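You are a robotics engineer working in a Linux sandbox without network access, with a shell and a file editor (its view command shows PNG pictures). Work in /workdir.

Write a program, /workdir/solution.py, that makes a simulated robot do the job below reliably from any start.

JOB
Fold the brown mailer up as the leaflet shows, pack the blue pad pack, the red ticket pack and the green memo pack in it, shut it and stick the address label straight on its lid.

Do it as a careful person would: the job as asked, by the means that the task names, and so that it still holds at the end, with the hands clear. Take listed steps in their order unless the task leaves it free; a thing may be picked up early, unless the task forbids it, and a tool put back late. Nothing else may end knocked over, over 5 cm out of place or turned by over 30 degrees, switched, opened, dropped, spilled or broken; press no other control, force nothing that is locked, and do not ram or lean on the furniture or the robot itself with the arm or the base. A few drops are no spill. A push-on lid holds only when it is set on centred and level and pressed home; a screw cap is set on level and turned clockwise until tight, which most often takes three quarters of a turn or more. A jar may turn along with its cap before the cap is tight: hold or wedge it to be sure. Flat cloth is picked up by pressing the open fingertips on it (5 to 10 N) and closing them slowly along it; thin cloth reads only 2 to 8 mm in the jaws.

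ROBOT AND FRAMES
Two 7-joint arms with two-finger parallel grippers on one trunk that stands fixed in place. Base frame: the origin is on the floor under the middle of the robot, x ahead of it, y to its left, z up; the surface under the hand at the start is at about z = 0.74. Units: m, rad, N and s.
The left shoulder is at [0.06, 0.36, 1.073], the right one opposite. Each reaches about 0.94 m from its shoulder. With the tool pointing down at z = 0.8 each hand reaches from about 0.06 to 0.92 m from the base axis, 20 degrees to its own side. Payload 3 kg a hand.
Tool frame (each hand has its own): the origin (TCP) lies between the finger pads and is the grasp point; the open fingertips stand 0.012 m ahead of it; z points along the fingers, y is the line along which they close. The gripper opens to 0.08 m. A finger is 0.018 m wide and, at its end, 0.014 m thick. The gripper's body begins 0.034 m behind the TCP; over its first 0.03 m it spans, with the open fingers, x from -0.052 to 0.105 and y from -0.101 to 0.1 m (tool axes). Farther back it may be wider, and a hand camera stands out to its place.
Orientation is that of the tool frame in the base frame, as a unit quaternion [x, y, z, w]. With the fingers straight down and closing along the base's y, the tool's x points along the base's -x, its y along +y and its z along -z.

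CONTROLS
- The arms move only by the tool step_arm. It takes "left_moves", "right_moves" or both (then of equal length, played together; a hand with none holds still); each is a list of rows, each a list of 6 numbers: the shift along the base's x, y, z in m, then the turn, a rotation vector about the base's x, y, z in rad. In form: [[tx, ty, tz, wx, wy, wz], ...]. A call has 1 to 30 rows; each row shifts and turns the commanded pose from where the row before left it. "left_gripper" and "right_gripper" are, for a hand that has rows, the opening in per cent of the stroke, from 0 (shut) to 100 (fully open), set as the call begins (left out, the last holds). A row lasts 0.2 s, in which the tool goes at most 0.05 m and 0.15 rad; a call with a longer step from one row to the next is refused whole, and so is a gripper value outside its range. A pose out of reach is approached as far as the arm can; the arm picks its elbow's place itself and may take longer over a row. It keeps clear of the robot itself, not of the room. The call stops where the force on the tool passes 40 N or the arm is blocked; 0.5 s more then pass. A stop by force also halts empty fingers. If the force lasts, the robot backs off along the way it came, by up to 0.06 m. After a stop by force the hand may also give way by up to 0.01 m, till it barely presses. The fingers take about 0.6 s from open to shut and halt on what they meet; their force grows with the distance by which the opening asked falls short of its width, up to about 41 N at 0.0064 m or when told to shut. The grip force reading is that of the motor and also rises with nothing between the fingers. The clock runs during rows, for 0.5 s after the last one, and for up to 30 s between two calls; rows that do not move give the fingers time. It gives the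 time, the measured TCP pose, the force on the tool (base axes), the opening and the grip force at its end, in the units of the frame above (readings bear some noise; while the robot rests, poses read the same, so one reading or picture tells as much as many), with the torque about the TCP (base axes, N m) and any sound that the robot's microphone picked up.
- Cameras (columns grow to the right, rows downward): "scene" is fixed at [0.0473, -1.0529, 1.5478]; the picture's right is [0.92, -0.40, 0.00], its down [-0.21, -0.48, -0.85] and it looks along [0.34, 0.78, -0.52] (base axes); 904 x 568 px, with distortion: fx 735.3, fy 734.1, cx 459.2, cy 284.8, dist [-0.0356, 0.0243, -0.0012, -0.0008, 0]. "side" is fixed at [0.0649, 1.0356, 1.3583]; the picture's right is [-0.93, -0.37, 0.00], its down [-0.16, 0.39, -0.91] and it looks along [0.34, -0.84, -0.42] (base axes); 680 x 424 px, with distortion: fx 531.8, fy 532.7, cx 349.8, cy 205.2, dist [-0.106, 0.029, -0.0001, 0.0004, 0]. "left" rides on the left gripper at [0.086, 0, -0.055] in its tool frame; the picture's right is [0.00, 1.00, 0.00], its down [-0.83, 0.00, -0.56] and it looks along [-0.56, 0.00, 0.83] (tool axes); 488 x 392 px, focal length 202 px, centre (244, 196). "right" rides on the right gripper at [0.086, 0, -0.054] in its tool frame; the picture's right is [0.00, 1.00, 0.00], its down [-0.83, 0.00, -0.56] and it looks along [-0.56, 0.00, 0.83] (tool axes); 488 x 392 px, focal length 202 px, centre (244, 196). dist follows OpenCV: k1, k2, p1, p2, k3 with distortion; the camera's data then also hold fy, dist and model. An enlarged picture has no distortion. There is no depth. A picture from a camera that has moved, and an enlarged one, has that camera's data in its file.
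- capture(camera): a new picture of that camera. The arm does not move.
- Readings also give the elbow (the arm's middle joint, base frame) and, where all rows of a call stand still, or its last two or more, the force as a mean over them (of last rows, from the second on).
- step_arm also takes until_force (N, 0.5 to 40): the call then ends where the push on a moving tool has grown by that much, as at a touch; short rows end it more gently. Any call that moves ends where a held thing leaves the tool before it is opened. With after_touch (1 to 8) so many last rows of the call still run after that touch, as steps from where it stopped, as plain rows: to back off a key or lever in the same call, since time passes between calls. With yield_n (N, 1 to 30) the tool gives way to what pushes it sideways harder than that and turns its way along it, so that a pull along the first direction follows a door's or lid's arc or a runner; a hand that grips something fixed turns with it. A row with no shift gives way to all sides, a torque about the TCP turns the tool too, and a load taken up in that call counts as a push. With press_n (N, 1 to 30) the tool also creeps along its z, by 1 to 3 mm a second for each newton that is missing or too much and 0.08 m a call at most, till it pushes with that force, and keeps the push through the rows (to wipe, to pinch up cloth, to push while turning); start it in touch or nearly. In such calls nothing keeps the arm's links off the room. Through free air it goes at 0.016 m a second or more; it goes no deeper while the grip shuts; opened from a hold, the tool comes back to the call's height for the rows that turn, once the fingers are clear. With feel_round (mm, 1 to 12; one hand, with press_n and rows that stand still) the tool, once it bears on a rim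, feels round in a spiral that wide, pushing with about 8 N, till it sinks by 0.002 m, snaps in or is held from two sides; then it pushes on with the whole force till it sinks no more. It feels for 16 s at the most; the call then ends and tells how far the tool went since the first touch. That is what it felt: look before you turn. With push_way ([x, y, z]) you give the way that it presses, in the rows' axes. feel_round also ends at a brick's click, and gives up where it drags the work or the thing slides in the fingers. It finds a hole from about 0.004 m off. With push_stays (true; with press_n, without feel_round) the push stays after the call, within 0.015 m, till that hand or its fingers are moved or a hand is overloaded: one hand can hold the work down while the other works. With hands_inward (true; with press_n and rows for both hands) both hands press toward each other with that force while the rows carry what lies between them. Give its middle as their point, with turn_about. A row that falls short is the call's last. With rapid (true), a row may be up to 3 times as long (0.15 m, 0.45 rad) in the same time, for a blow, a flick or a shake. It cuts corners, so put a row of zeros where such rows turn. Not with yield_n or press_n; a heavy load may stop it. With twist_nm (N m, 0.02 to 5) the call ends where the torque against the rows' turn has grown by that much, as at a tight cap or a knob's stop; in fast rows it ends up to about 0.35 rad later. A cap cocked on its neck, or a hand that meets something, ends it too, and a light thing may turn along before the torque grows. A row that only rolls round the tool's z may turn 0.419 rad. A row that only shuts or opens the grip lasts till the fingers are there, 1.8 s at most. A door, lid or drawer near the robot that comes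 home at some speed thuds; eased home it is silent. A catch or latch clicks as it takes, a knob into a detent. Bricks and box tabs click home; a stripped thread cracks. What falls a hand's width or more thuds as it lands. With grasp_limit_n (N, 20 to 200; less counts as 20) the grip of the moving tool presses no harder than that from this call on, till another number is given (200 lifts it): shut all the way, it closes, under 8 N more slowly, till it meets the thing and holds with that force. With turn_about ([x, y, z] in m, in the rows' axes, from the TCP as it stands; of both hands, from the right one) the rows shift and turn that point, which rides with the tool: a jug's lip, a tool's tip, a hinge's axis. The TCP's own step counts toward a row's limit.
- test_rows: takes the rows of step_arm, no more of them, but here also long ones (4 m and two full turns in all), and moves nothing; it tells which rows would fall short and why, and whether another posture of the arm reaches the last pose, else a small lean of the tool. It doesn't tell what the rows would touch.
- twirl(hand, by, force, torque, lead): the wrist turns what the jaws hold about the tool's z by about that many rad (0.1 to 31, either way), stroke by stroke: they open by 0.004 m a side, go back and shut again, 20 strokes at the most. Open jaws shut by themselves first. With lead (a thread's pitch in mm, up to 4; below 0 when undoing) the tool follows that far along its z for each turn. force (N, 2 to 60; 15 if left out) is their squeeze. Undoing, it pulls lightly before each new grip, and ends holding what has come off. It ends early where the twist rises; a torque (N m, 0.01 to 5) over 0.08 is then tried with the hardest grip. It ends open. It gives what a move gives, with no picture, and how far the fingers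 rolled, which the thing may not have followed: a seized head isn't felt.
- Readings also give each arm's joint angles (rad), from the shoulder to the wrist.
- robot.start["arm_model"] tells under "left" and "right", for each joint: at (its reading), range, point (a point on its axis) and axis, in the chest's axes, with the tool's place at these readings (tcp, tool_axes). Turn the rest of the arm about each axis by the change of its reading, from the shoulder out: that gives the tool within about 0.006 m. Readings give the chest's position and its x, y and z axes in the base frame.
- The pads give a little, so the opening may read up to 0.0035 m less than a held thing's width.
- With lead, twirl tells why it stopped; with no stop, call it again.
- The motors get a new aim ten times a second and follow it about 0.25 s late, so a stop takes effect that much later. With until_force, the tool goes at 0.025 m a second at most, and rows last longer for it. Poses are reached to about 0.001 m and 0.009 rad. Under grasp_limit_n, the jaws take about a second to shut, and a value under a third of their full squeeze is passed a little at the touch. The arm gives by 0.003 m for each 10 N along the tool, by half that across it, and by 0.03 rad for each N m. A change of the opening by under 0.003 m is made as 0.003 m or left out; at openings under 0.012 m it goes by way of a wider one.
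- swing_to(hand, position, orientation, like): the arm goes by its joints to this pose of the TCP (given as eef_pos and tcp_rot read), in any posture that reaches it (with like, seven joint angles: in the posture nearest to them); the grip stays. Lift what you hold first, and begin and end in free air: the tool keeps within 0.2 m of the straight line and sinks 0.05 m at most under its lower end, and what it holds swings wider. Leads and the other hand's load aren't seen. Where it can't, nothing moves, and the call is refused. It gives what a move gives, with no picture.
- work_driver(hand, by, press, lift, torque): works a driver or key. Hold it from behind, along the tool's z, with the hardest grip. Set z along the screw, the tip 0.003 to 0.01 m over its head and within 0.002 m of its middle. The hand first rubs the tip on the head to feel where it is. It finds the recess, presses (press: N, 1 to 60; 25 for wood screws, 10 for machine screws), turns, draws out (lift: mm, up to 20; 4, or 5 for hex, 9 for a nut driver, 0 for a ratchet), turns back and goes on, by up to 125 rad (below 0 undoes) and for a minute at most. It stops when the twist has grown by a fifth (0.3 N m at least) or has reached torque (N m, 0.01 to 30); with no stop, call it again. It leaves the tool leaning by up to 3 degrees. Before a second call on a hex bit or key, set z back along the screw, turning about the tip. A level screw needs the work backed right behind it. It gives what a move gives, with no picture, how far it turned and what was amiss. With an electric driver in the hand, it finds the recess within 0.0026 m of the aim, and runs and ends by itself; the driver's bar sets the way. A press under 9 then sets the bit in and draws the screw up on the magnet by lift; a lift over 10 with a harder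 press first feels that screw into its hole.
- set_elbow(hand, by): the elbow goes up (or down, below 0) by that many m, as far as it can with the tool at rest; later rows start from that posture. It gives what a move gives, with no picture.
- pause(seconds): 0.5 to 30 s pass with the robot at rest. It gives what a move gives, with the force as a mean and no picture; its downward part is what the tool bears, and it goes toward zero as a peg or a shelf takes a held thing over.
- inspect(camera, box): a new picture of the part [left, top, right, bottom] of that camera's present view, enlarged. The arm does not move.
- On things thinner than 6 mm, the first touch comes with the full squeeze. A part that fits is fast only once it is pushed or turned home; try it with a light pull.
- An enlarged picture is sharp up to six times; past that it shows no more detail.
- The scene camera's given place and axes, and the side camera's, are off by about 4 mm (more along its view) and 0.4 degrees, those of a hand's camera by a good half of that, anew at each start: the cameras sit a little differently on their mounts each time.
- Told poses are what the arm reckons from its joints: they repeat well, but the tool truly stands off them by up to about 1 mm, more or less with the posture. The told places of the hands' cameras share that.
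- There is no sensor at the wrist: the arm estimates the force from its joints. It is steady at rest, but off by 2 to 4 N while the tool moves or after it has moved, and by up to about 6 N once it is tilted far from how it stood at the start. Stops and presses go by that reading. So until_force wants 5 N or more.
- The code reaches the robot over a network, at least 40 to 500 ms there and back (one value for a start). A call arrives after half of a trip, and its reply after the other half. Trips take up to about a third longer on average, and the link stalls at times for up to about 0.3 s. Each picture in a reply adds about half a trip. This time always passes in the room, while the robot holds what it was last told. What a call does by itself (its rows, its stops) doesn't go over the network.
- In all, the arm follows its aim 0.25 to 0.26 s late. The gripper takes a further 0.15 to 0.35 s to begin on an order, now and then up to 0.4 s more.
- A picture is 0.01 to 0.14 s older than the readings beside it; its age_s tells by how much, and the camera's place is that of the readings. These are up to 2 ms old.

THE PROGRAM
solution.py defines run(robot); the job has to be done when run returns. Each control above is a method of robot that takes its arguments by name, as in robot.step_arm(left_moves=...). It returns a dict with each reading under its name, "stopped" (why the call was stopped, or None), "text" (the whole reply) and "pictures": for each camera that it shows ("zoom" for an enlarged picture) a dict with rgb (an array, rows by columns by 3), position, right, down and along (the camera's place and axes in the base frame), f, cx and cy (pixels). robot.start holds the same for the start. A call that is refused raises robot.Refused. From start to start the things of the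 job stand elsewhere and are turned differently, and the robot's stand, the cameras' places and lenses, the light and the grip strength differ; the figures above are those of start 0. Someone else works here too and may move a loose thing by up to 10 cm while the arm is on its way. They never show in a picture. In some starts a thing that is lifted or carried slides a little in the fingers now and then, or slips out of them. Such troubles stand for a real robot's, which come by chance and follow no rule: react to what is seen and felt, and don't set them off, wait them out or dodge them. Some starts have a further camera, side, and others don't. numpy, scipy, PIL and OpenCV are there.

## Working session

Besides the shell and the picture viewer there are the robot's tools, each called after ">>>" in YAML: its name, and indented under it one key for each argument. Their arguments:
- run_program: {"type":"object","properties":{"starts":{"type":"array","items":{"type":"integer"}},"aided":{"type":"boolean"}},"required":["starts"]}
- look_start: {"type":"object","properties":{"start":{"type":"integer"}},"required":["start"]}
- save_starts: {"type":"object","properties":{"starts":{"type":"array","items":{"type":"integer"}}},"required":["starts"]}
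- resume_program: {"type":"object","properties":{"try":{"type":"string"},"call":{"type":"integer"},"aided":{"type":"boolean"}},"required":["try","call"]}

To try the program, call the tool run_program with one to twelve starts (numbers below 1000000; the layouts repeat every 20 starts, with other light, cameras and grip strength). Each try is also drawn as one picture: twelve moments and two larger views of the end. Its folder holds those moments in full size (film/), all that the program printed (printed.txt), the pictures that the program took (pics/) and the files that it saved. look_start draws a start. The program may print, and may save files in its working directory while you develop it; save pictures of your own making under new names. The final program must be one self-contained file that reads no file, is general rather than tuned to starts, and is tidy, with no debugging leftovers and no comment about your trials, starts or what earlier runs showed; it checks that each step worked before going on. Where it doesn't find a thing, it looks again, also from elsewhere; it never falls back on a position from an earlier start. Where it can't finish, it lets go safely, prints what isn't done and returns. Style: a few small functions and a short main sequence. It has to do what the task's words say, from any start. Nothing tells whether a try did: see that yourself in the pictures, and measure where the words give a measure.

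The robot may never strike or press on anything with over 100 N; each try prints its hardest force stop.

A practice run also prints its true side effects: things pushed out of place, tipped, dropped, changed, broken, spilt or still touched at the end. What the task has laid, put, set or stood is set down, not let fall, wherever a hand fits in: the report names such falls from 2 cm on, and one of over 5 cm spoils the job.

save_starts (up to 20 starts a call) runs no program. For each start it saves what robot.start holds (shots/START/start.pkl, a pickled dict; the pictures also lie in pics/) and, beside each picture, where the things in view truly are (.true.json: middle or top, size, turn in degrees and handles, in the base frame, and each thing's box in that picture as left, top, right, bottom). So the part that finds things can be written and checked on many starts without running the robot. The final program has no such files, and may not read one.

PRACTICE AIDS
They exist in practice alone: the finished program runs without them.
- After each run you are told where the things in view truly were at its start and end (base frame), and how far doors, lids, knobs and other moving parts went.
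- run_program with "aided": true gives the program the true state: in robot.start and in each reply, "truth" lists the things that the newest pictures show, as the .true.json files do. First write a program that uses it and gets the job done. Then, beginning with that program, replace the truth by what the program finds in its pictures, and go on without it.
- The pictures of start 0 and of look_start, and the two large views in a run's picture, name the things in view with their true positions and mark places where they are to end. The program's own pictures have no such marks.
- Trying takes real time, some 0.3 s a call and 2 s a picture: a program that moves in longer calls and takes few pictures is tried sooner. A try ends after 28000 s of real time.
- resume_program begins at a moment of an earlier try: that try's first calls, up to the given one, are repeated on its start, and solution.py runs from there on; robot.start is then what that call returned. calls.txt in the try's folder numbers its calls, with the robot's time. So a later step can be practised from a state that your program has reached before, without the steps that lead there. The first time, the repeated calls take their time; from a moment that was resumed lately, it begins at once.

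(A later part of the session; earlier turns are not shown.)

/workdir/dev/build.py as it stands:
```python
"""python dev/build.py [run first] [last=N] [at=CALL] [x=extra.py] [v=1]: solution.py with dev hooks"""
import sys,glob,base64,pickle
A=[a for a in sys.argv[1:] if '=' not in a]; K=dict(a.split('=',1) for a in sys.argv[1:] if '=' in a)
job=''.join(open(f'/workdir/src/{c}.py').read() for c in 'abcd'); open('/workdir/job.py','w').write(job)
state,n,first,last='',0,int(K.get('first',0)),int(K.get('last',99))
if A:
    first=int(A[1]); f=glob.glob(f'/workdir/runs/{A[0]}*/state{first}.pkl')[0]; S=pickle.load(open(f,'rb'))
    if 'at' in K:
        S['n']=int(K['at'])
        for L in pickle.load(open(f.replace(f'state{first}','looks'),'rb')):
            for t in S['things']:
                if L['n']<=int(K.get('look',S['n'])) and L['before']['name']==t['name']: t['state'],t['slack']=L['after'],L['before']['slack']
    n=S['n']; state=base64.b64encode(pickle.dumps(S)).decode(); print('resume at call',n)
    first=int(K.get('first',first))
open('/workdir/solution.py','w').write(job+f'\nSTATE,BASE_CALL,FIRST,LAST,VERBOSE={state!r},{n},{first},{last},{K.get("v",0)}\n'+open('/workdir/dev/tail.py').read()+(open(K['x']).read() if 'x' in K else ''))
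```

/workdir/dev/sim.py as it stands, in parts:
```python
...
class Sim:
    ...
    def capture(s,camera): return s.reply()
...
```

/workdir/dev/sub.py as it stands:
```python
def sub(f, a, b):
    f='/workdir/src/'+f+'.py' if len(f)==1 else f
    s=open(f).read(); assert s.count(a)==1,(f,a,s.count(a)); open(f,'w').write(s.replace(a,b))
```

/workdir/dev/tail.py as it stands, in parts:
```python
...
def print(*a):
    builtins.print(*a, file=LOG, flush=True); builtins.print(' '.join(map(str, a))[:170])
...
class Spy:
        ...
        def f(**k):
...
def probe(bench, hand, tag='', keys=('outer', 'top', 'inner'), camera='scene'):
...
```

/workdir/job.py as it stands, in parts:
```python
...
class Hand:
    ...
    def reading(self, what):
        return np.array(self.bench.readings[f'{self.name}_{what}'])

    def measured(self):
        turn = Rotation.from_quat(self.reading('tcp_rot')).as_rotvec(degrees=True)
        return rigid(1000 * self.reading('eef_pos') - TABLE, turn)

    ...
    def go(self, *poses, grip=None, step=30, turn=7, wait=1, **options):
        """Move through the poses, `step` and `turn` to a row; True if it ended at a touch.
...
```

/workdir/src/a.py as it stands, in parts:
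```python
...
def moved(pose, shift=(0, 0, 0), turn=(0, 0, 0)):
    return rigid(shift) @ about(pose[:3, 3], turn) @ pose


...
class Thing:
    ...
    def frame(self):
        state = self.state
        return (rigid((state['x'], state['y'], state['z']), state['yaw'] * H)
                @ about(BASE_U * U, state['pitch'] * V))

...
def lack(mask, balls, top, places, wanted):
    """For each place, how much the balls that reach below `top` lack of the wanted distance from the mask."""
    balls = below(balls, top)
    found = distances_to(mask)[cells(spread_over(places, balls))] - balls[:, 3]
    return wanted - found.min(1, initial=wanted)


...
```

View /workdir/pics/a.png

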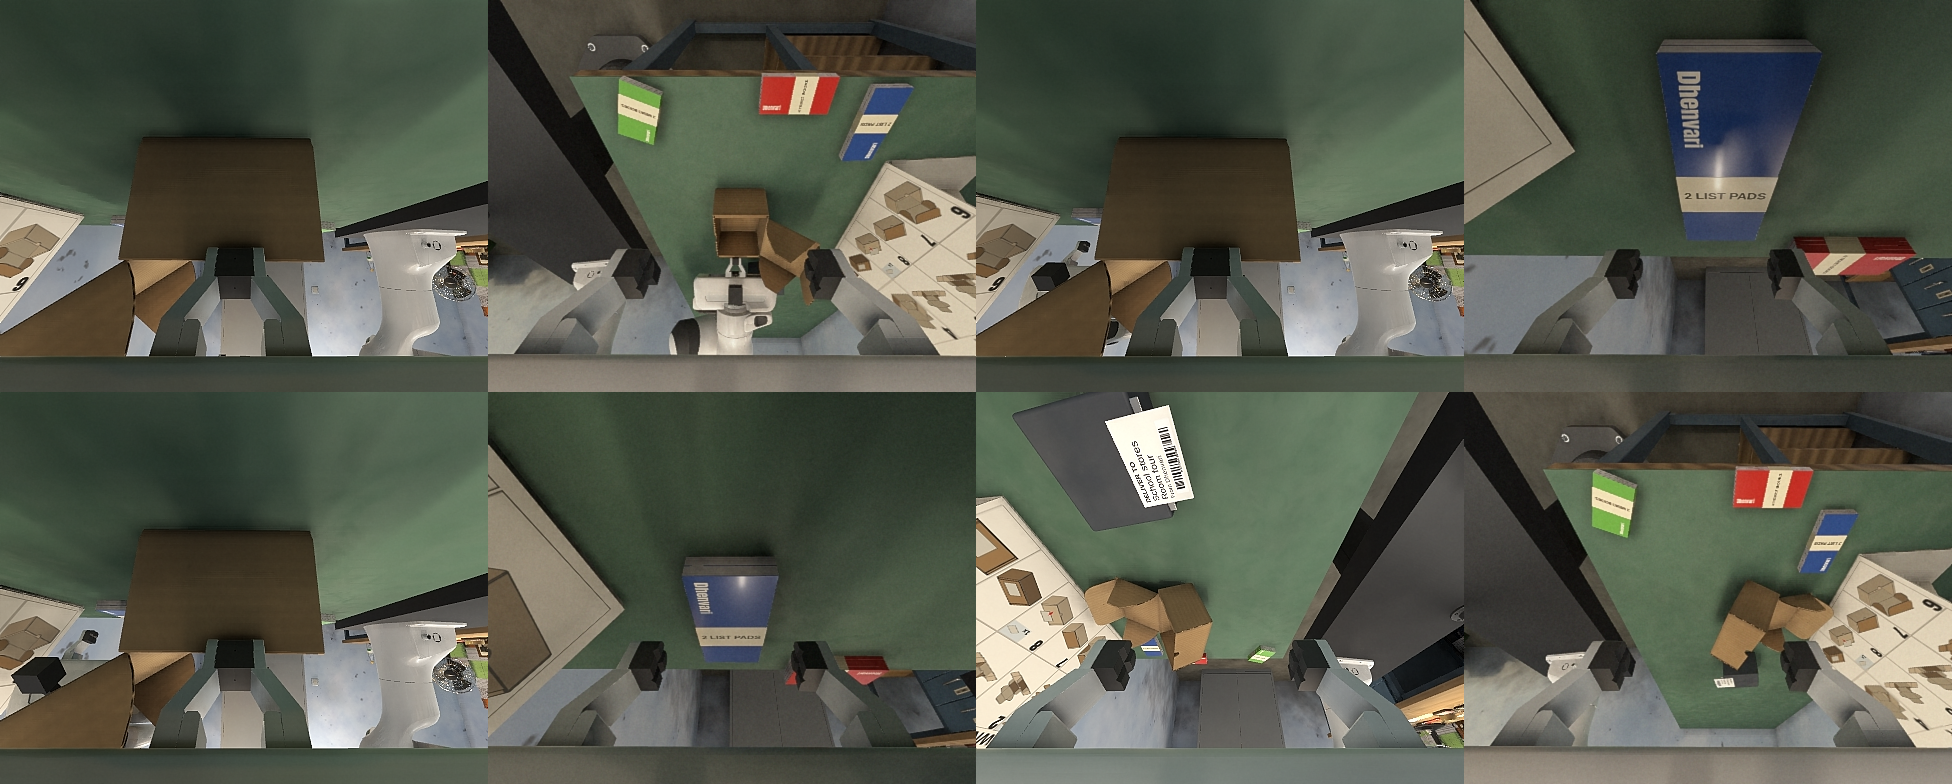

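```bash
cd /workdir; export OMP_NUM_THREADS=1 OPENBLAS_NUM_THREADS=1; python - <<'EOF'
import sys
sys.path.insert(0,'dev')
from sub import sub
sub('c','lack(self.table, hands, -3, places, 8)','lack(self.table, hands, -3, places, 11)')
sub('c','(~self.table, 20, 0.05), (~self.table, 10, 50)','(~self.table, 15, 0.05), (~self.table, 5, 50)')
EOF
cat > dev/e.py <<'EOF'
def SETUP(bench):
    box, hand = bench.mailer, bench.left
    R = np.linalg.inv(box.frame) @ hand.measured(); print('left in box', R[:3, 3], 'z', 100 * R[:3, 2], 'x', 100 * R[:3, 0], hand.reading('joint angles') * 57.3, hand.reading('elbow') * 1000, bench.right.reading('elbow') * 1000)
    start = hand.aim
    shots = []
    for up, v in ((62, -40), (62, -120), (62, -150), (62, -170), (62, -185), (62, -195), (62, -203), (62, -211.5)):
        r = hand.go(moved(start, box.frame[:3, :3] @ (0, v, up)), step=4 if v < -120 else 12, until_force=10) if v < -120 else hand.go(moved(start, box.frame[:3, :3] @ (0, v, up)), step=12)
        probe(bench, hand, f'{v} {r} {bench.right.reading("force")}', keys=('lid', 'wing', 'tuck'))
        if r: break
    for c in ('scene', 'left', 'right'): bench.robot.capture(camera=c)
    try: bench.robot.capture(camera='side')
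    except Exception: pass
EOF
python dev/build.py 106_start140 8 at=418 last=8 x=dev/e.py v=1
```

```text
resume at call 418
```

>>> resume_program:
  try: "106_start140"
  call: 418
  aided: true

```text
start 140: the program ran to its end; ended at 948 s after 12 calls; force stops 0; side effects: mailer right roll is still touched; list pack is still touched; picture: runs/107_start140/film.png
truly, at the start (base frame, m): brown mailer middle [0.364, -0.102, 0.741], turned -110.0 degrees; blue pad pack middle [0.436, 0.201, 0.748], turned 97.0 degrees; brown mailer inside top [0.367, -0.104, 0.743], turned -110.0 degrees; red ticket pack middle [0.604, 0.192, 0.748], turned 84.0 degrees; green memo pack middle [0.326, 0.205, 0.748], turned 75.0 degrees; address label middle [0.532, -0.34, 0.816], turned -80.0 degrees; label feeder middle [0.584, -0.33, 0.777], turned -80.0 degrees; brown mailer tuck flap middle [0.603, -0.188, 0.741], turned to -0.0 degrees (shut 90.0, open 0.0); brown mailer lid middle [0.526, -0.161, 0.741], turned to -0.0 degrees (shut 90.0, open 0.0); brown mailer right lid wing middle [0.492, -0.253, 0.741], turned to 0.0 degrees (shut 90.0, open 0.0); brown mailer left lid wing middle [0.558, -0.068, 0.741], turned to 0.0 degrees (shut 90.0, open 0.0); brown mailer back wall middle [0.446, -0.132, 0.741], turned to -0.0 degrees (shut 90.0, open 0.0); mailer leaflet middle [0.866, -0.062, 0.873], turned -86.0 degrees; brown mailer right back ear middle [0.409, -0.228, 0.741], turned to 0.0 degrees (shut 90.0, open 0.0); brown mailer left back ear middle [0.479, -0.035, 0.741], turned to 0.0 degrees (shut 90.0, open 0.0); brown mailer left inner wall middle [0.43, 0.082, 0.741], turned to -0.0 degrees (shut 90.0, open 0.0)
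truly, at the end (base frame, m): brown mailer middle [0.482, 0.006, 0.781], turned -87.0 degrees; blue pad pack middle [0.487, 0.046, 0.894], turned -90.0 degrees; brown mailer inside top [0.486, 0.005, 0.783], turned -87.0 degrees; red ticket pack middle [0.56, 0.26, 0.748], turned 0.0 degrees; green memo pack middle [0.33, 0.232, 0.748], turned 67.0 degrees; address label middle [0.532, -0.34, 0.816], turned -80.0 degrees; brown mailer right wall top middle [0.487, -0.098, 0.805], turned to 89.7 degrees (shut 90.0, open 0.0); brown mailer left outer wall middle [0.48, 0.061, 0.853], turned to 90.4 degrees (shut 90.0, open 0.0); brown mailer left wall top middle [0.48, 0.041, 0.882], turned to 87.2 degrees (shut 90.0, open 0.0); brown mailer left inner wall middle [0.48, 0.055, 0.85], turned to 92.2 degrees (shut 90.0, open 0.0); brown mailer right outer wall middle [0.486, -0.084, 0.773], turned to 90.3 degrees (shut 90.0, open 0.0); brown mailer left front ear middle [0.451, 0.057, 0.849], turned to 91.1 degrees (shut 90.0, open 0.0); brown mailer right lid wing middle [0.554, -0.114, 0.856], turned to 90.8 degrees (shut 90.0, open 0.0); brown mailer left lid wing middle [0.548, 0.013, 0.925], turned to 87.7 degrees (shut 90.0, open 0.0); brown mailer front wall middle [0.431, -0.014, 0.812], turned to 89.8 degrees (shut 90.0, open 0.0); brown mailer back wall middle [0.534, -0.009, 0.813], turned to 90.6 degrees (shut 90.0, open 0.0)
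truly, parts that move: brown mailer tuck flap turns from 90 (shut) to 0 (open) degrees: -0 at the start, -0 to 114.2 on the way, 59.1 at the end; brown mailer lid turns from 90 (shut) to 0 (open) degrees: -0 at the start, -102.3 to 11.8 on the way, -43.2 at the end; brown mailer right lid wing turns from 90 (shut) to 0 (open) degrees: 0 at the start, -12.8 to 164.8 on the way, 90.8 at the end; brown mailer left lid wing turns from 90 (shut) to 0 (open) degrees: 0 at the start, -1.5 to 157.8 on the way, 87.7 at the end; brown mailer back wall turns from 90 (shut) to 0 (open) degrees: -0 at the start, -0 to 145.4 on the way, 90.6 at the end; brown mailer right back ear turns from 90 (shut) to 0 (open) degrees: 0 at the start, -20.8 to 167.5 on the way, 90.7 at the end; brown mailer left back ear turns from 90 (shut) to 0 (open) degrees: 0 at the start, -20.8 to 153.5 on the way, 91.2 at the end; brown mailer left inner wall turns from 90 (shut) to 0 (open) degrees: -0 at the start, -0 to 111.1 on the way, 92.2 at the end
left in box [ -0.2 242.3  76.1] z [  -0.2    2.1 -100. ] x [ -0.8 100.    2.1] [ 23.3  14.2  -5.2 147.    0.   18.9 -71.1] [ 207.  305. 1359.] [ 282.  -584.1 1157. ]
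#420 -40 False [ 1.  -0.7 21.4] nan 87 nan b91 f90 t6 [-25  10  11] w51.4 g18 [ 1  1 -2] 
#422 -120 False [-5.5 -5.6 20.5] nan nan nan bnan fnan t23 [-7 22 35] w52.2 g18 [2 0 3] 
#424 -150 False [ -5.4 -13.3  20.5] nan nan nan bnan fnan t27 [-6 21 40] w51.8 g20 [3 3 5] 
   #425 SETUP touch [8, 23] 
#426 -170 True [ -2.7 -11.6  19.8] nan nan nan bnan fnan t29 [-5 23 42] w51.8 g20 [5 3 6] 
END #430 948s cpu 0
```

```bash
cd /workdir; ls runs/107_start140/pics | grep png; python - <<'EOF'
import cv2,glob,numpy as np
fs=sorted(glob.glob('runs/107_start140/pics/*_scene.png'))
ims=[cv2.putText(cv2.resize(cv2.imread(f)[130:430,250:700],None,fx=1.4,fy=1.4),f[-13:],(5,20),0,.6,(0,0,255),2) for f in fs][:6]
while len(ims)%3: ims.append(ims[0]*0)
cv2.imwrite('pics/a.png',np.vstack([np.hstack(ims[i:i+3]) for i in range(0,len(ims),3)]))
EOF
```

```text
472_scene.png
474_scene.png
476_scene.png
478_scene.png
479_scene.png
480_left.png
481_right.png
482_side.png
```

View /workdir/pics/a.png

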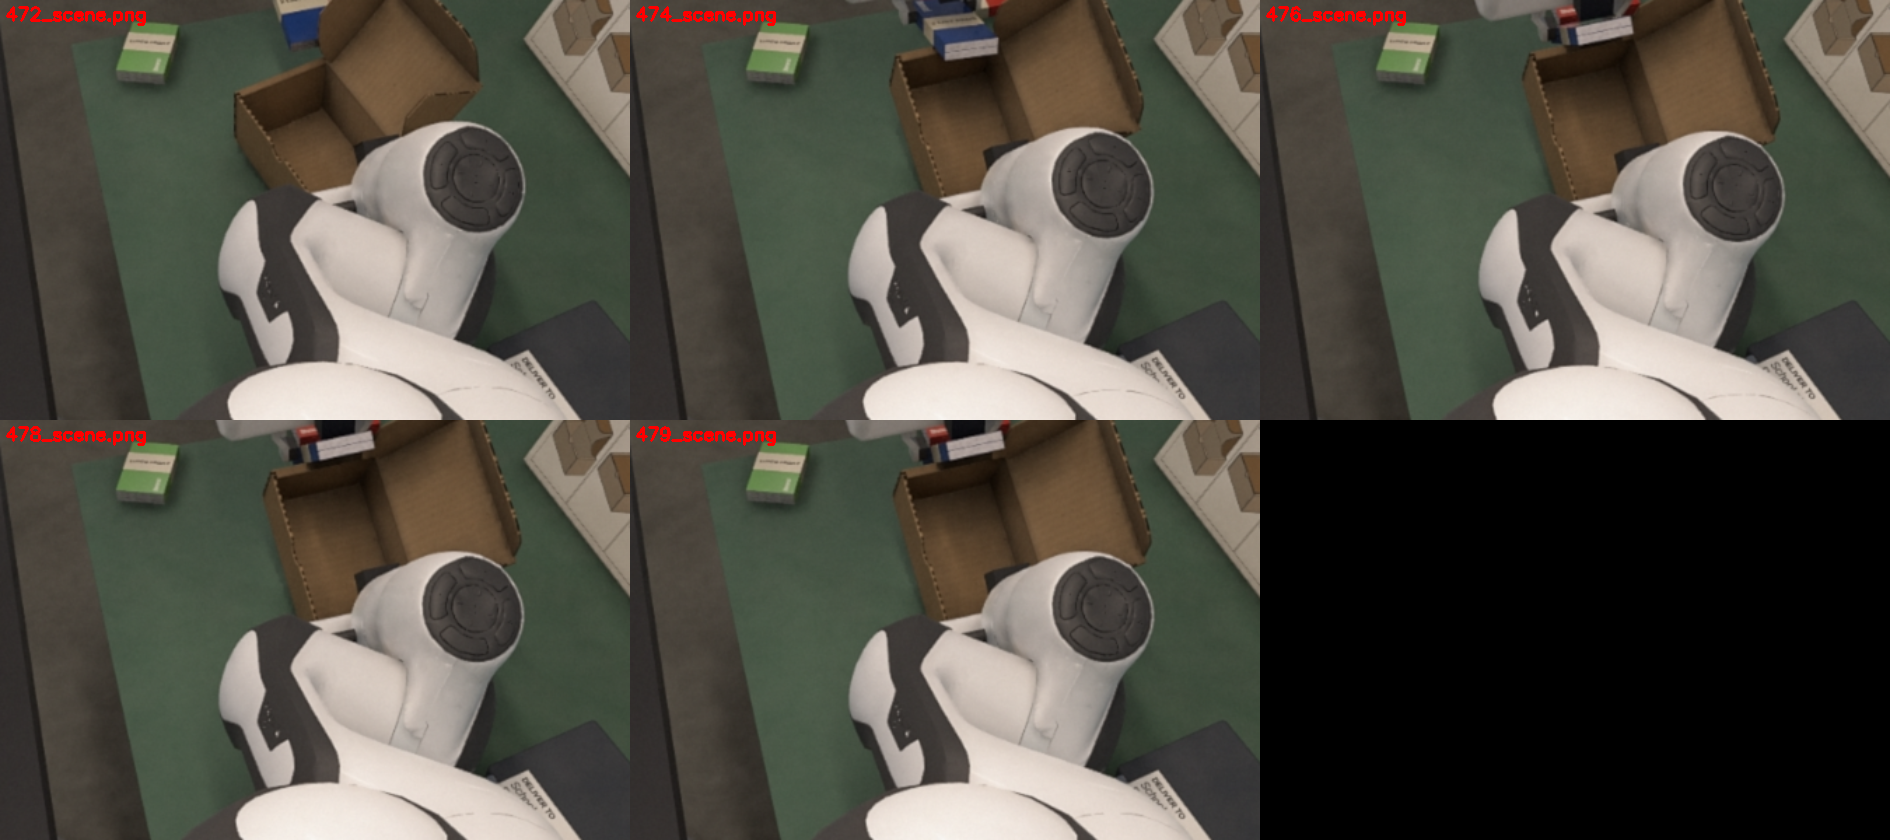

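```bash
cd /workdir; export OMP_NUM_THREADS=1 OPENBLAS_NUM_THREADS=1; cat dev/jumps.py | head -20; python dev/jumps.py 095 097 102 106 | grep -v "start134\|slide\|drag " | cut -c1-130 | head -50; grep -n -B8 -A28 "#201 lock" runs/106_start136/log.txt | grep -v "locate_all [bgr][lre][ued]" | cut -c1-110; sed -n 6,32p runs/106_start138/log.txt | cut -c1-120
```

```text
import sys,glob,pickle,numpy as np
np.set_printoptions(precision=0,suppress=True)
for r in sys.argv[1:]:
    for d in sorted(glob.glob(f'/workdir/runs/{r}*')):
        for L in pickle.load(open(d+'/looks.pkl','rb')):
            b,a=L['before']['state'],L['after']; e=np.array([a[k]-b[k] for k in('x','y','yaw')])
            if b['x'] and L['n']>12 and L['ok'] and np.hypot(*e[:2])>(22 if L['before']['colour']=='brown' else 12): print(d[-8:],L['n'],L['before']['colour'],e)
start100 71 brown [ -8. -23.  -2.]
start100 400 red [-49. -42.  -0.]
start105 42 brown [ 2. 60.  0.]
start105 53 brown [ 3. 32.  1.]
start110 30 green [-44.  23.  -3.]
start113 69 brown [ -6. -22.  -2.]
start113 235 red [12. -7. 10.]
start117 72 brown [  7. -27.  -2.]
start117 411 red [-244.  -46.  125.]
start119 28 brown [14. 41.  1.]
start121 236 blue [-24.  84.   1.]
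start121 512 green [ 47. -66.  28.]
start124 398 blue [-51. -43.  -3.]
start127 103 brown [  1. -24.  -2.]
start130 363 blue [ 55. -23.  -1.]
start135 54 brown [ 12. -32.  -1.]
start131 401 blue [-141. -132.   62.]
start131 442 red [ 40. -54.  -4.]
start131 475 green [  -7. -197.   90.]
start137 73 brown [ 11. -44.  -1.]
start137 84 brown [  9. -29.  -0.]
start139 27 brown [ 9. 20.  2.]
start139 411 red [-52. -68.   2.]
start139 428 red [ 52. -53. 111.]
start139 466 red [ 43. -80.  43.]
start140 71 brown [-10. -24.  -1.]
start140 411 blue [-10. -59.  -0.]
start140 433 blue [-2. 14.  0.]
56- #152 362s action brown [473.   28.2  -7.2] q0.87 s0.79 
57- #164 397s crease brown [472.3  28.2  -7.4] q0.97 s0.73 back=72 lbe=90
58- #171 421s crease brown [472.3  28.4  -7.4] q0.97 s0.70 lfe=90
59-   #193 squeeze_side stopped in row 4 (left hand): the held thing left the tool; the commanded pose is now 
60-   #195 squeeze_side stopped in row 3 (left hand): the held thing left the tool; the commanded pose is now 
61-    #198 L -- z30.7 w8.9 F1
62-    #199 L -- z30.7 w9.0 F2
63-    #200 L P22 z30.3 w9.1 F21
64:   #201 lock_side stopped in row 2 (left hand): the force on the tool passed its limit at 45 N (the reading
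65-    #201 L P22 z29.8 w13.3 F1
66-    #202 L -- z41.5 w19.4 F-1
67-    #203 L -- z34.9 w13.7 F7
68-   #204 lock_side touch [3, 2] 
69-    #204 L -- z30.0 w13.6 F3
70-    #205 L -- z41.4 w39.7 F0
71-    #206 L -- z129.5 w39.6 F1
72-close the left side: the left side wall did not lock
73- #212 515s locate_all brown [473.6  29.3  -7.2] q0.68 s0.50 louter=52 ltop=57 linner=54
77-  place [474.   40.   -7.5]
78- #216 527s hold_front brown [473.4  28.9  -7.4] q0.88 s0.73 
79- #223 538s action brown [473.6  39.6  -7.8] q0.83 s0.66 
80-    #237 L -- z30.9 w9.1 F1
81-    #238 L -- z30.9 w9.1 F1
82-    #239 L P22 z30.5 w9.2 F20
83-    #240 L P22 z29.6 w12.8 F23
84-    #241 L -- z33.0 w14.0 F-0
85-    #242 L -- z31.6 w14.2 F1
86-    #243 L -- z31.4 w9.2 F1
87-    #244 L P26 z29.5 w9.3 F25
88-   #245 lock_side  ['heard: click']
89-    #245 L P26 z28.6 w13.3 F25
90-    #246 L -- z30.1 w13.3 F-1
91-    #247 L -- z32.4 w13.3 F-0
92-   #248 lock_side touch [5, 1] 
== 1 make room #12 24s cpu 11
 #14 24s make_room blue [596.7 230.7  18.9] q0.82 s0.75
 #14 24s make_room red [575.9 139.3  -1.2] q0.77 s0.75
 #14 24s make_room green [363.2 235.3  29.9] q1.00 s0.75
 #17 43s fetch blue [601.2 226.   19.5] q0.96 s0.75
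 #20 47s fetch blue [601.2 225.8  19.5] q0.95 s0.75
 #30 71s make_room blue [676.8 281.5 -23. ] q1.00 s0.75
 #33 78s fetch red [578.3 137.   -1.3] q0.99 s0.58
 #43 101s make_room red [517.9 290.8 -22.9] q0.95 s0.75
 #47 111s fetch green [364.8 234.6  29.6] q0.97 s0.75
   #55 stand_off  ["left hand out of reach, approached as far as the arm can: row 1 (row 1: the arm would meet the robot
make room: left hand: out of reach
   #57 let_go  ["left hand out of reach, approached as far as the arm can: row 1 (row 1: the arm would meet the robot's 
left hand: out of reach
   #58 let_go  ['left hand out of reach, approached as far as the arm can: row 1']
   #60 let_go  ["left hand out of reach, approached as far as the arm can: row 1 (row 1: the arm would meet the robot's 
left hand: out of reach
 #62 138s make_room blue NOT FOUND [676.8 281.5 -23. ] q0.00 s0.75
 #62 138s make_room red NOT FOUND [517.9 290.8 -22.9] q1.00 s0.67
 #62 138s make_room green [359.2 270.5  68. ] q1.00 s0.67
 #65 146s make_room blue [678.1 281.7 -22.5] q1.00 s0.75
 #65 146s make_room red [518.5 290.5 -23.8] q1.00 s0.83
== 2 raise the front wall #65 146s cpu 21
 #67 146s locate_all brown [394.6 -29.5  -4.5] q1.00 s0.96 
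 #67 146s locate_all blue NOT FOUND [678.1 281.7 -22.5] q0.00 s0.75
 #67 146s locate_all red NOT FOUND [518.5 290.5 -23.8] q1.00 s0.83
 #67 146s locate_all green [359.2 270.3  67.9] q1.00 s0.67
```

```bash
cd /workdir && ls && wc -l src/*.py && cat dev/build.py && cat dev/tail.py && cat dev/e.py
```

```text
dev
job.py
log.txt
mk.sh
pics
runs
shots
simf.sh
solution.py
src
start0
  475 src/a.py
  301 src/b.py
  747 src/c.py
  371 src/d.py
 1894 total
"""python dev/build.py [run first] [last=N] [at=CALL] [x=extra.py] [v=1]: solution.py with dev hooks"""
import sys,glob,base64,pickle
A=[a for a in sys.argv[1:] if '=' not in a]; K=dict(a.split('=',1) for a in sys.argv[1:] if '=' in a)
job=''.join(open(f'/workdir/src/{c}.py').read() for c in 'abcd'); open('/workdir/job.py','w').write(job)
state,n,first,last='',0,int(K.get('first',0)),int(K.get('last',99))
if A:
    first=int(A[1]); f=glob.glob(f'/workdir/runs/{A[0]}*/state{first}.pkl')[0]; S=pickle.load(open(f,'rb'))
    if 'at' in K:
        S['n']=int(K['at'])
        for L in pickle.load(open(f.replace(f'state{first}','looks'),'rb')):
            for t in S['things']:
                if L['n']<=int(K.get('look',S['n'])) and L['before']['name']==t['name']: t['state'],t['slack']=L['after'],L['before']['slack']
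    n=S['n']; state=base64.b64encode(pickle.dumps(S)).decode(); print('resume at call',n)
    first=int(K.get('first',first))
open('/workdir/solution.py','w').write(job+f'\nSTATE,BASE_CALL,FIRST,LAST,VERBOSE={state!r},{n},{first},{last},{K.get("v",0)}\n'+open('/workdir/dev/tail.py').read()+(open(K['x']).read() if 'x' in K else ''))


# ---------------------------------------------------------------- dev hooks
import base64, pickle, sys, time, traceback
np.set_printoptions(precision=1, suppress=True, linewidth=200)
import builtins
LOG = open('log.txt', 'w')
def log(*a):
    builtins.print(*a, file=LOG, flush=True)
    if VERBOSE: builtins.print(*a)
def print(*a):
    builtins.print(*a, file=LOG, flush=True); builtins.print(' '.join(map(str, a))[:170])
SHORT = lambda n: (n.replace('brown mailer ', '').replace('lid wing', 'wing').replace('wall top', 'top').replace(' wall', '').replace(' flap', ''))
TINY = lambda n: n.replace('left ', 'l').replace('right ', 'r').replace('front ear', 'fe').replace('back ear', 'be')
class Spy:
    def __init__(s, robot):
        s.r, s.start, s.Refused, s.n, s.truth, s.t, s.looks = robot, dict(robot.start), robot.Refused, BASE_CALL, {}, 0, []
        s.note(s.start)
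    def note(s, r):
        for t in r.get('truth') or []: s.truth[t['name']] = dict(t, when=s.n)
        s.t = r.get('time_s', s.t)
    def __getattr__(s, name):
        def f(**k):
            s.n += 1
            try: r = getattr(s.r, name)(**k)
            except s.Refused: s.n -= 1; raise
            s.note(r)
            odd = [l for l in r['text'].split('\n') if any(w in l for w in ('heard', 'out of reach', 'fell short', 'meet'))]
            if (r.get('stopped') and 'as much as was asked' not in r['stopped']) or odd:
                (log if 'click' in str(odd) or where() == 'squeeze_side' else print)(f'   #{s.n} {where()}', (r.get('stopped') or '')[:90], [l[:110] for l in odd])
            elif r.get('stopped'): log(f'   #{s.n} {where()} touch', [round(float(np.linalg.norm(r[h + '_force']))) for h in ('left', 'right')], r['stopped'][:100] if s.n < 60 else '')
            if name == 'step_arm' and where() == 'lock_side':
                h = 'left' if 'left_moves' in k else 'right'
                log(f"    #{s.n} L {'P%d' % k['press_n'] if 'press_n' in k else '--'} z{1000 * r[h + '_eef_pos'][2] - 752:.1f} w{1000 * r[h + '_gripper_width']:.1f} F{r[h + '_force'][2]:.0f}")
            elif name == 'step_arm' and 'press_n' not in k:
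                for h in ('left', 'right'):
                    if h + '_moves' in k and np.linalg.norm(r[h + '_force']) > 15: log(f'   #{s.n} {where()} {h} F', np.array(r[h + '_force']))
            return r
        return f
def where():
    f = sys._getframe(2)
    while f.f_code.co_name in ('go', 'play', 'travel', 'call', 'touch', 'rise', 'approach', 'grip', 'press', 'take_posture', 'view', '<listcomp>', '<lambda>', 'locate', 'look', 'recognise', 'spy_recognise', 'perform'): f = f.f_back
    return f.f_code.co_name
_recognise, _fit, _view, _best = Bench.recognise, fit, Hand.view, Bench.best_place
def spy_view(hand, *a):
    v = _view(hand, *a); v.call, v.hand, v.width = hand.bench.robot.n, hand.name, 1000 * hand.reading('gripper_width'); return v
def spy_fit(thing, views, *a):
    thing.q = _fit(thing, views, *a); return thing.q
def versus(spy, thing):
    T = {n: t for n, t in spy.truth.items() if t['when'] >= spy.n - 3}; o = ''
    t = T.get(thing.name)
    if t:
        e = thing.place - [1000 * t['centre'][0], 1000 * t['centre'][1], t['yaw'] + 90 * (thing.colour in ('brown', 'white'))]
        e[2] = (e[2] + 90) % 180 - 90; o = f' err{e}' + (f" tilt{t['tilt']}" if t['tilt'] > 1 else '')
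    if thing.colour == 'brown':
        now = {SHORT(n): t['now'] for n, t in T.items() if 'now' in t}
        o += ' ' + ' '.join(f'{TINY(k)}={thing.state[k]:.0f}' + (f'/{now[k]:.0f}' if k in now else '') for k in thing.panels
                            if k in thing.fresh0 or abs(now.get(k, thing.state[k]) - thing.state[k]) > 4)
    if thing.colour == 'white': o += f" slope{thing.state['slope']:.0f} pitch{thing.state['pitch']:.0f} z{thing.state['z']:.0f}"
    return o
def spy_recognise(bench, thing, views):
    thing.q = 0
    before = copy(thing); before.state, before.slack = dict(thing.state), dict(thing.slack); thing.fresh0 = list(thing.fresh)
    ok = _recognise(bench, thing, views); spy = bench.robot; shown = showing(thing, views)
    spy.looks.append(dict(n=spy.n, before=vars(before), after=dict(thing.state), ok=ok, views=[(v.call, v.hand) for v in views], widths=[v.width for v in views],
                          truth={n: t for n, t in spy.truth.items() if t['when'] >= spy.n - 3},
                          cams={h.name: (h.mount.copy(), h.table_colour) for h in bench.hands}))
    text = versus(spy, thing)
    if True:
        (log if ok or where() in ('locate_all', 'put_in') else print)(f' #{spy.n} {spy.t:.0f}s {where()} {thing.colour}{"" if ok else " NOT FOUND"} {thing.place} q{thing.q:.2f} s{shown:.2f}{text}')
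    return ok
def spy_best(bench, *a, **k):
    place = _best(bench, *a, **k)
    if not bench.rehearsing: log('  place', place if not isinstance(place, dict) else np.array(list(place.values())))
    return place
Bench.recognise, fit, Hand.view, Bench.best_place = spy_recognise, spy_fit, spy_view, spy_best
def snapshot(bench):
    return dict(n=bench.robot.n, start={k: bench.robot.start[k] for k in ('arm_model', 'chest position')},
                things=[vars(t) for t in (bench.mailer, bench.label, *bench.packs)],
                hands=[{k: v for k, v in vars(h).items() if k not in ('bench', 'arm', 'go')} for h in bench.hands],
                maps={k: np.packbits(getattr(bench, k)) for k in ('table', 'clutter') if getattr(bench, k) is not None})
def run(robot):
    spy = Spy(robot); state = pickle.loads(base64.b64decode(STATE)) if STATE else None
    if state: spy.start.update(state['start'])
    bench = Bench(spy)
    if state:
        for t, d in zip((bench.mailer, bench.label, *bench.packs), state['things']): t.state.update(d['state']); t.slack, t.fresh = d['slack'], d['fresh']
        for h, d in zip(bench.hands, state['hands']): vars(h).update(d); h.reckon()
        for k, m in state['maps'].items(): setattr(bench, k, np.unpackbits(m)[:GRID[..., 0].size].reshape(GRID.shape[:2]) > 0)
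    t0 = time.process_time()
    try:
        SETUP(bench); i = FIRST - 1
        for i, (name, stage) in list(enumerate(STAGES))[FIRST:LAST]:
            pickle.dump(snapshot(bench), open(f'state{i}.pkl', 'wb'))
            log(f'== {i} {name} #{spy.n} {spy.t:.0f}s cpu {time.process_time() - t0:.0f}')
            if not succeeds(bench, name, stage): print('NOT DONE'); break
        else: pickle.dump(snapshot(bench), open(f'state{i + 1}.pkl', 'wb')); print(f'END #{spy.n} {spy.t:.0f}s cpu {time.process_time() - t0:.0f}')
    except Exception: traceback.print_exc(file=sys.stdout)
    pickle.dump(spy.looks, open('looks.pkl', 'wb'))
def SETUP(bench): pass
def probe(bench, hand, tag='', keys=('outer', 'top', 'inner'), camera='scene'):
    spy = bench.robot; F, w, clicks = hand.reading('force'), 1000 * hand.reading('gripper_width'), bench.clicks
    g = hand.reading('grasp_force'); spy.capture(camera=camera); T = spy.truth
    now = {SHORT(n): t['now'] for n, t in T.items() if 'now' in t and t['when'] == spy.n}; m = T['brown mailer']
    e = np.linalg.inv(bench.mailer.frame) @ [1000 * m['centre'][0], 1000 * m['centre'][1], 1000 * m['centre'][2] - 740, 1]
    R = bench.mailer.frame[:3, :3]
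    if keys[0] == 'outer':
        a = np.radians(np.cumsum([now.get(f'{hand.name} {k}', np.nan) for k in keys[:3]])); tab = 83.2 + 1.5j + np.exp(1j * a) @ [71, 6.7, 72]
        p = (np.linalg.inv(bench.mailer.frame) @ hand.measured() @ [0, 0, 12, 1]); tag += f' tab{tab.real:.1f},{tab.imag:.1f} tip{p[1] * hand.sign:.1f},{p[2]:.1f} '
    print(f'#{spy.n} {tag}', *[f"{now.get(k if k in now else f'{hand.name} {k}', np.nan):.0f}" for k in keys], f"b{now.get('back', np.nan):.0f} f{now.get('front', np.nan):.0f} t{m['tilt']}",
          np.rint(e[:3]).astype(int), f'w{w:.1f} g{g:.0f}', np.rint(F @ R).astype(int), 'CLICK' * (clicks > getattr(bench, 'clicks0', 0))); bench.clicks0 = clicks
def probing(bench, hand, **k):
    go = hand.go
    def probed(*a, **o):
        r = go(*a, **o)
        if not bench.rehearsing: probe(bench, hand, str(sys._getframe(1).f_lineno), **k)
        return r
    hand.go = probed
def SETUP(bench):
    box, hand = bench.mailer, bench.left
    R = np.linalg.inv(box.frame) @ hand.measured(); print('left in box', R[:3, 3], 'z', 100 * R[:3, 2], 'x', 100 * R[:3, 0], hand.reading('joint angles') * 57.3, hand.reading('elbow') * 1000, bench.right.reading('elbow') * 1000)
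    start = hand.aim
    shots = []
    for up, v in ((62, -40), (62, -120), (62, -150), (62, -170), (62, -185), (62, -195), (62, -203), (62, -211.5)):
        r = hand.go(moved(start, box.frame[:3, :3] @ (0, v, up)), step=4 if v < -120 else 12, until_force=10) if v < -120 else hand.go(moved(start, box.frame[:3, :3] @ (0, v, up)), step=12)
        probe(bench, hand, f'{v} {r} {bench.right.reading("force")}', keys=('lid', 'wing', 'tuck'))
        if r: break
    for c in ('scene', 'left', 'right'): bench.robot.capture(camera=c)
    try: bench.robot.capture(camera='side')
    except Exception: pass
```

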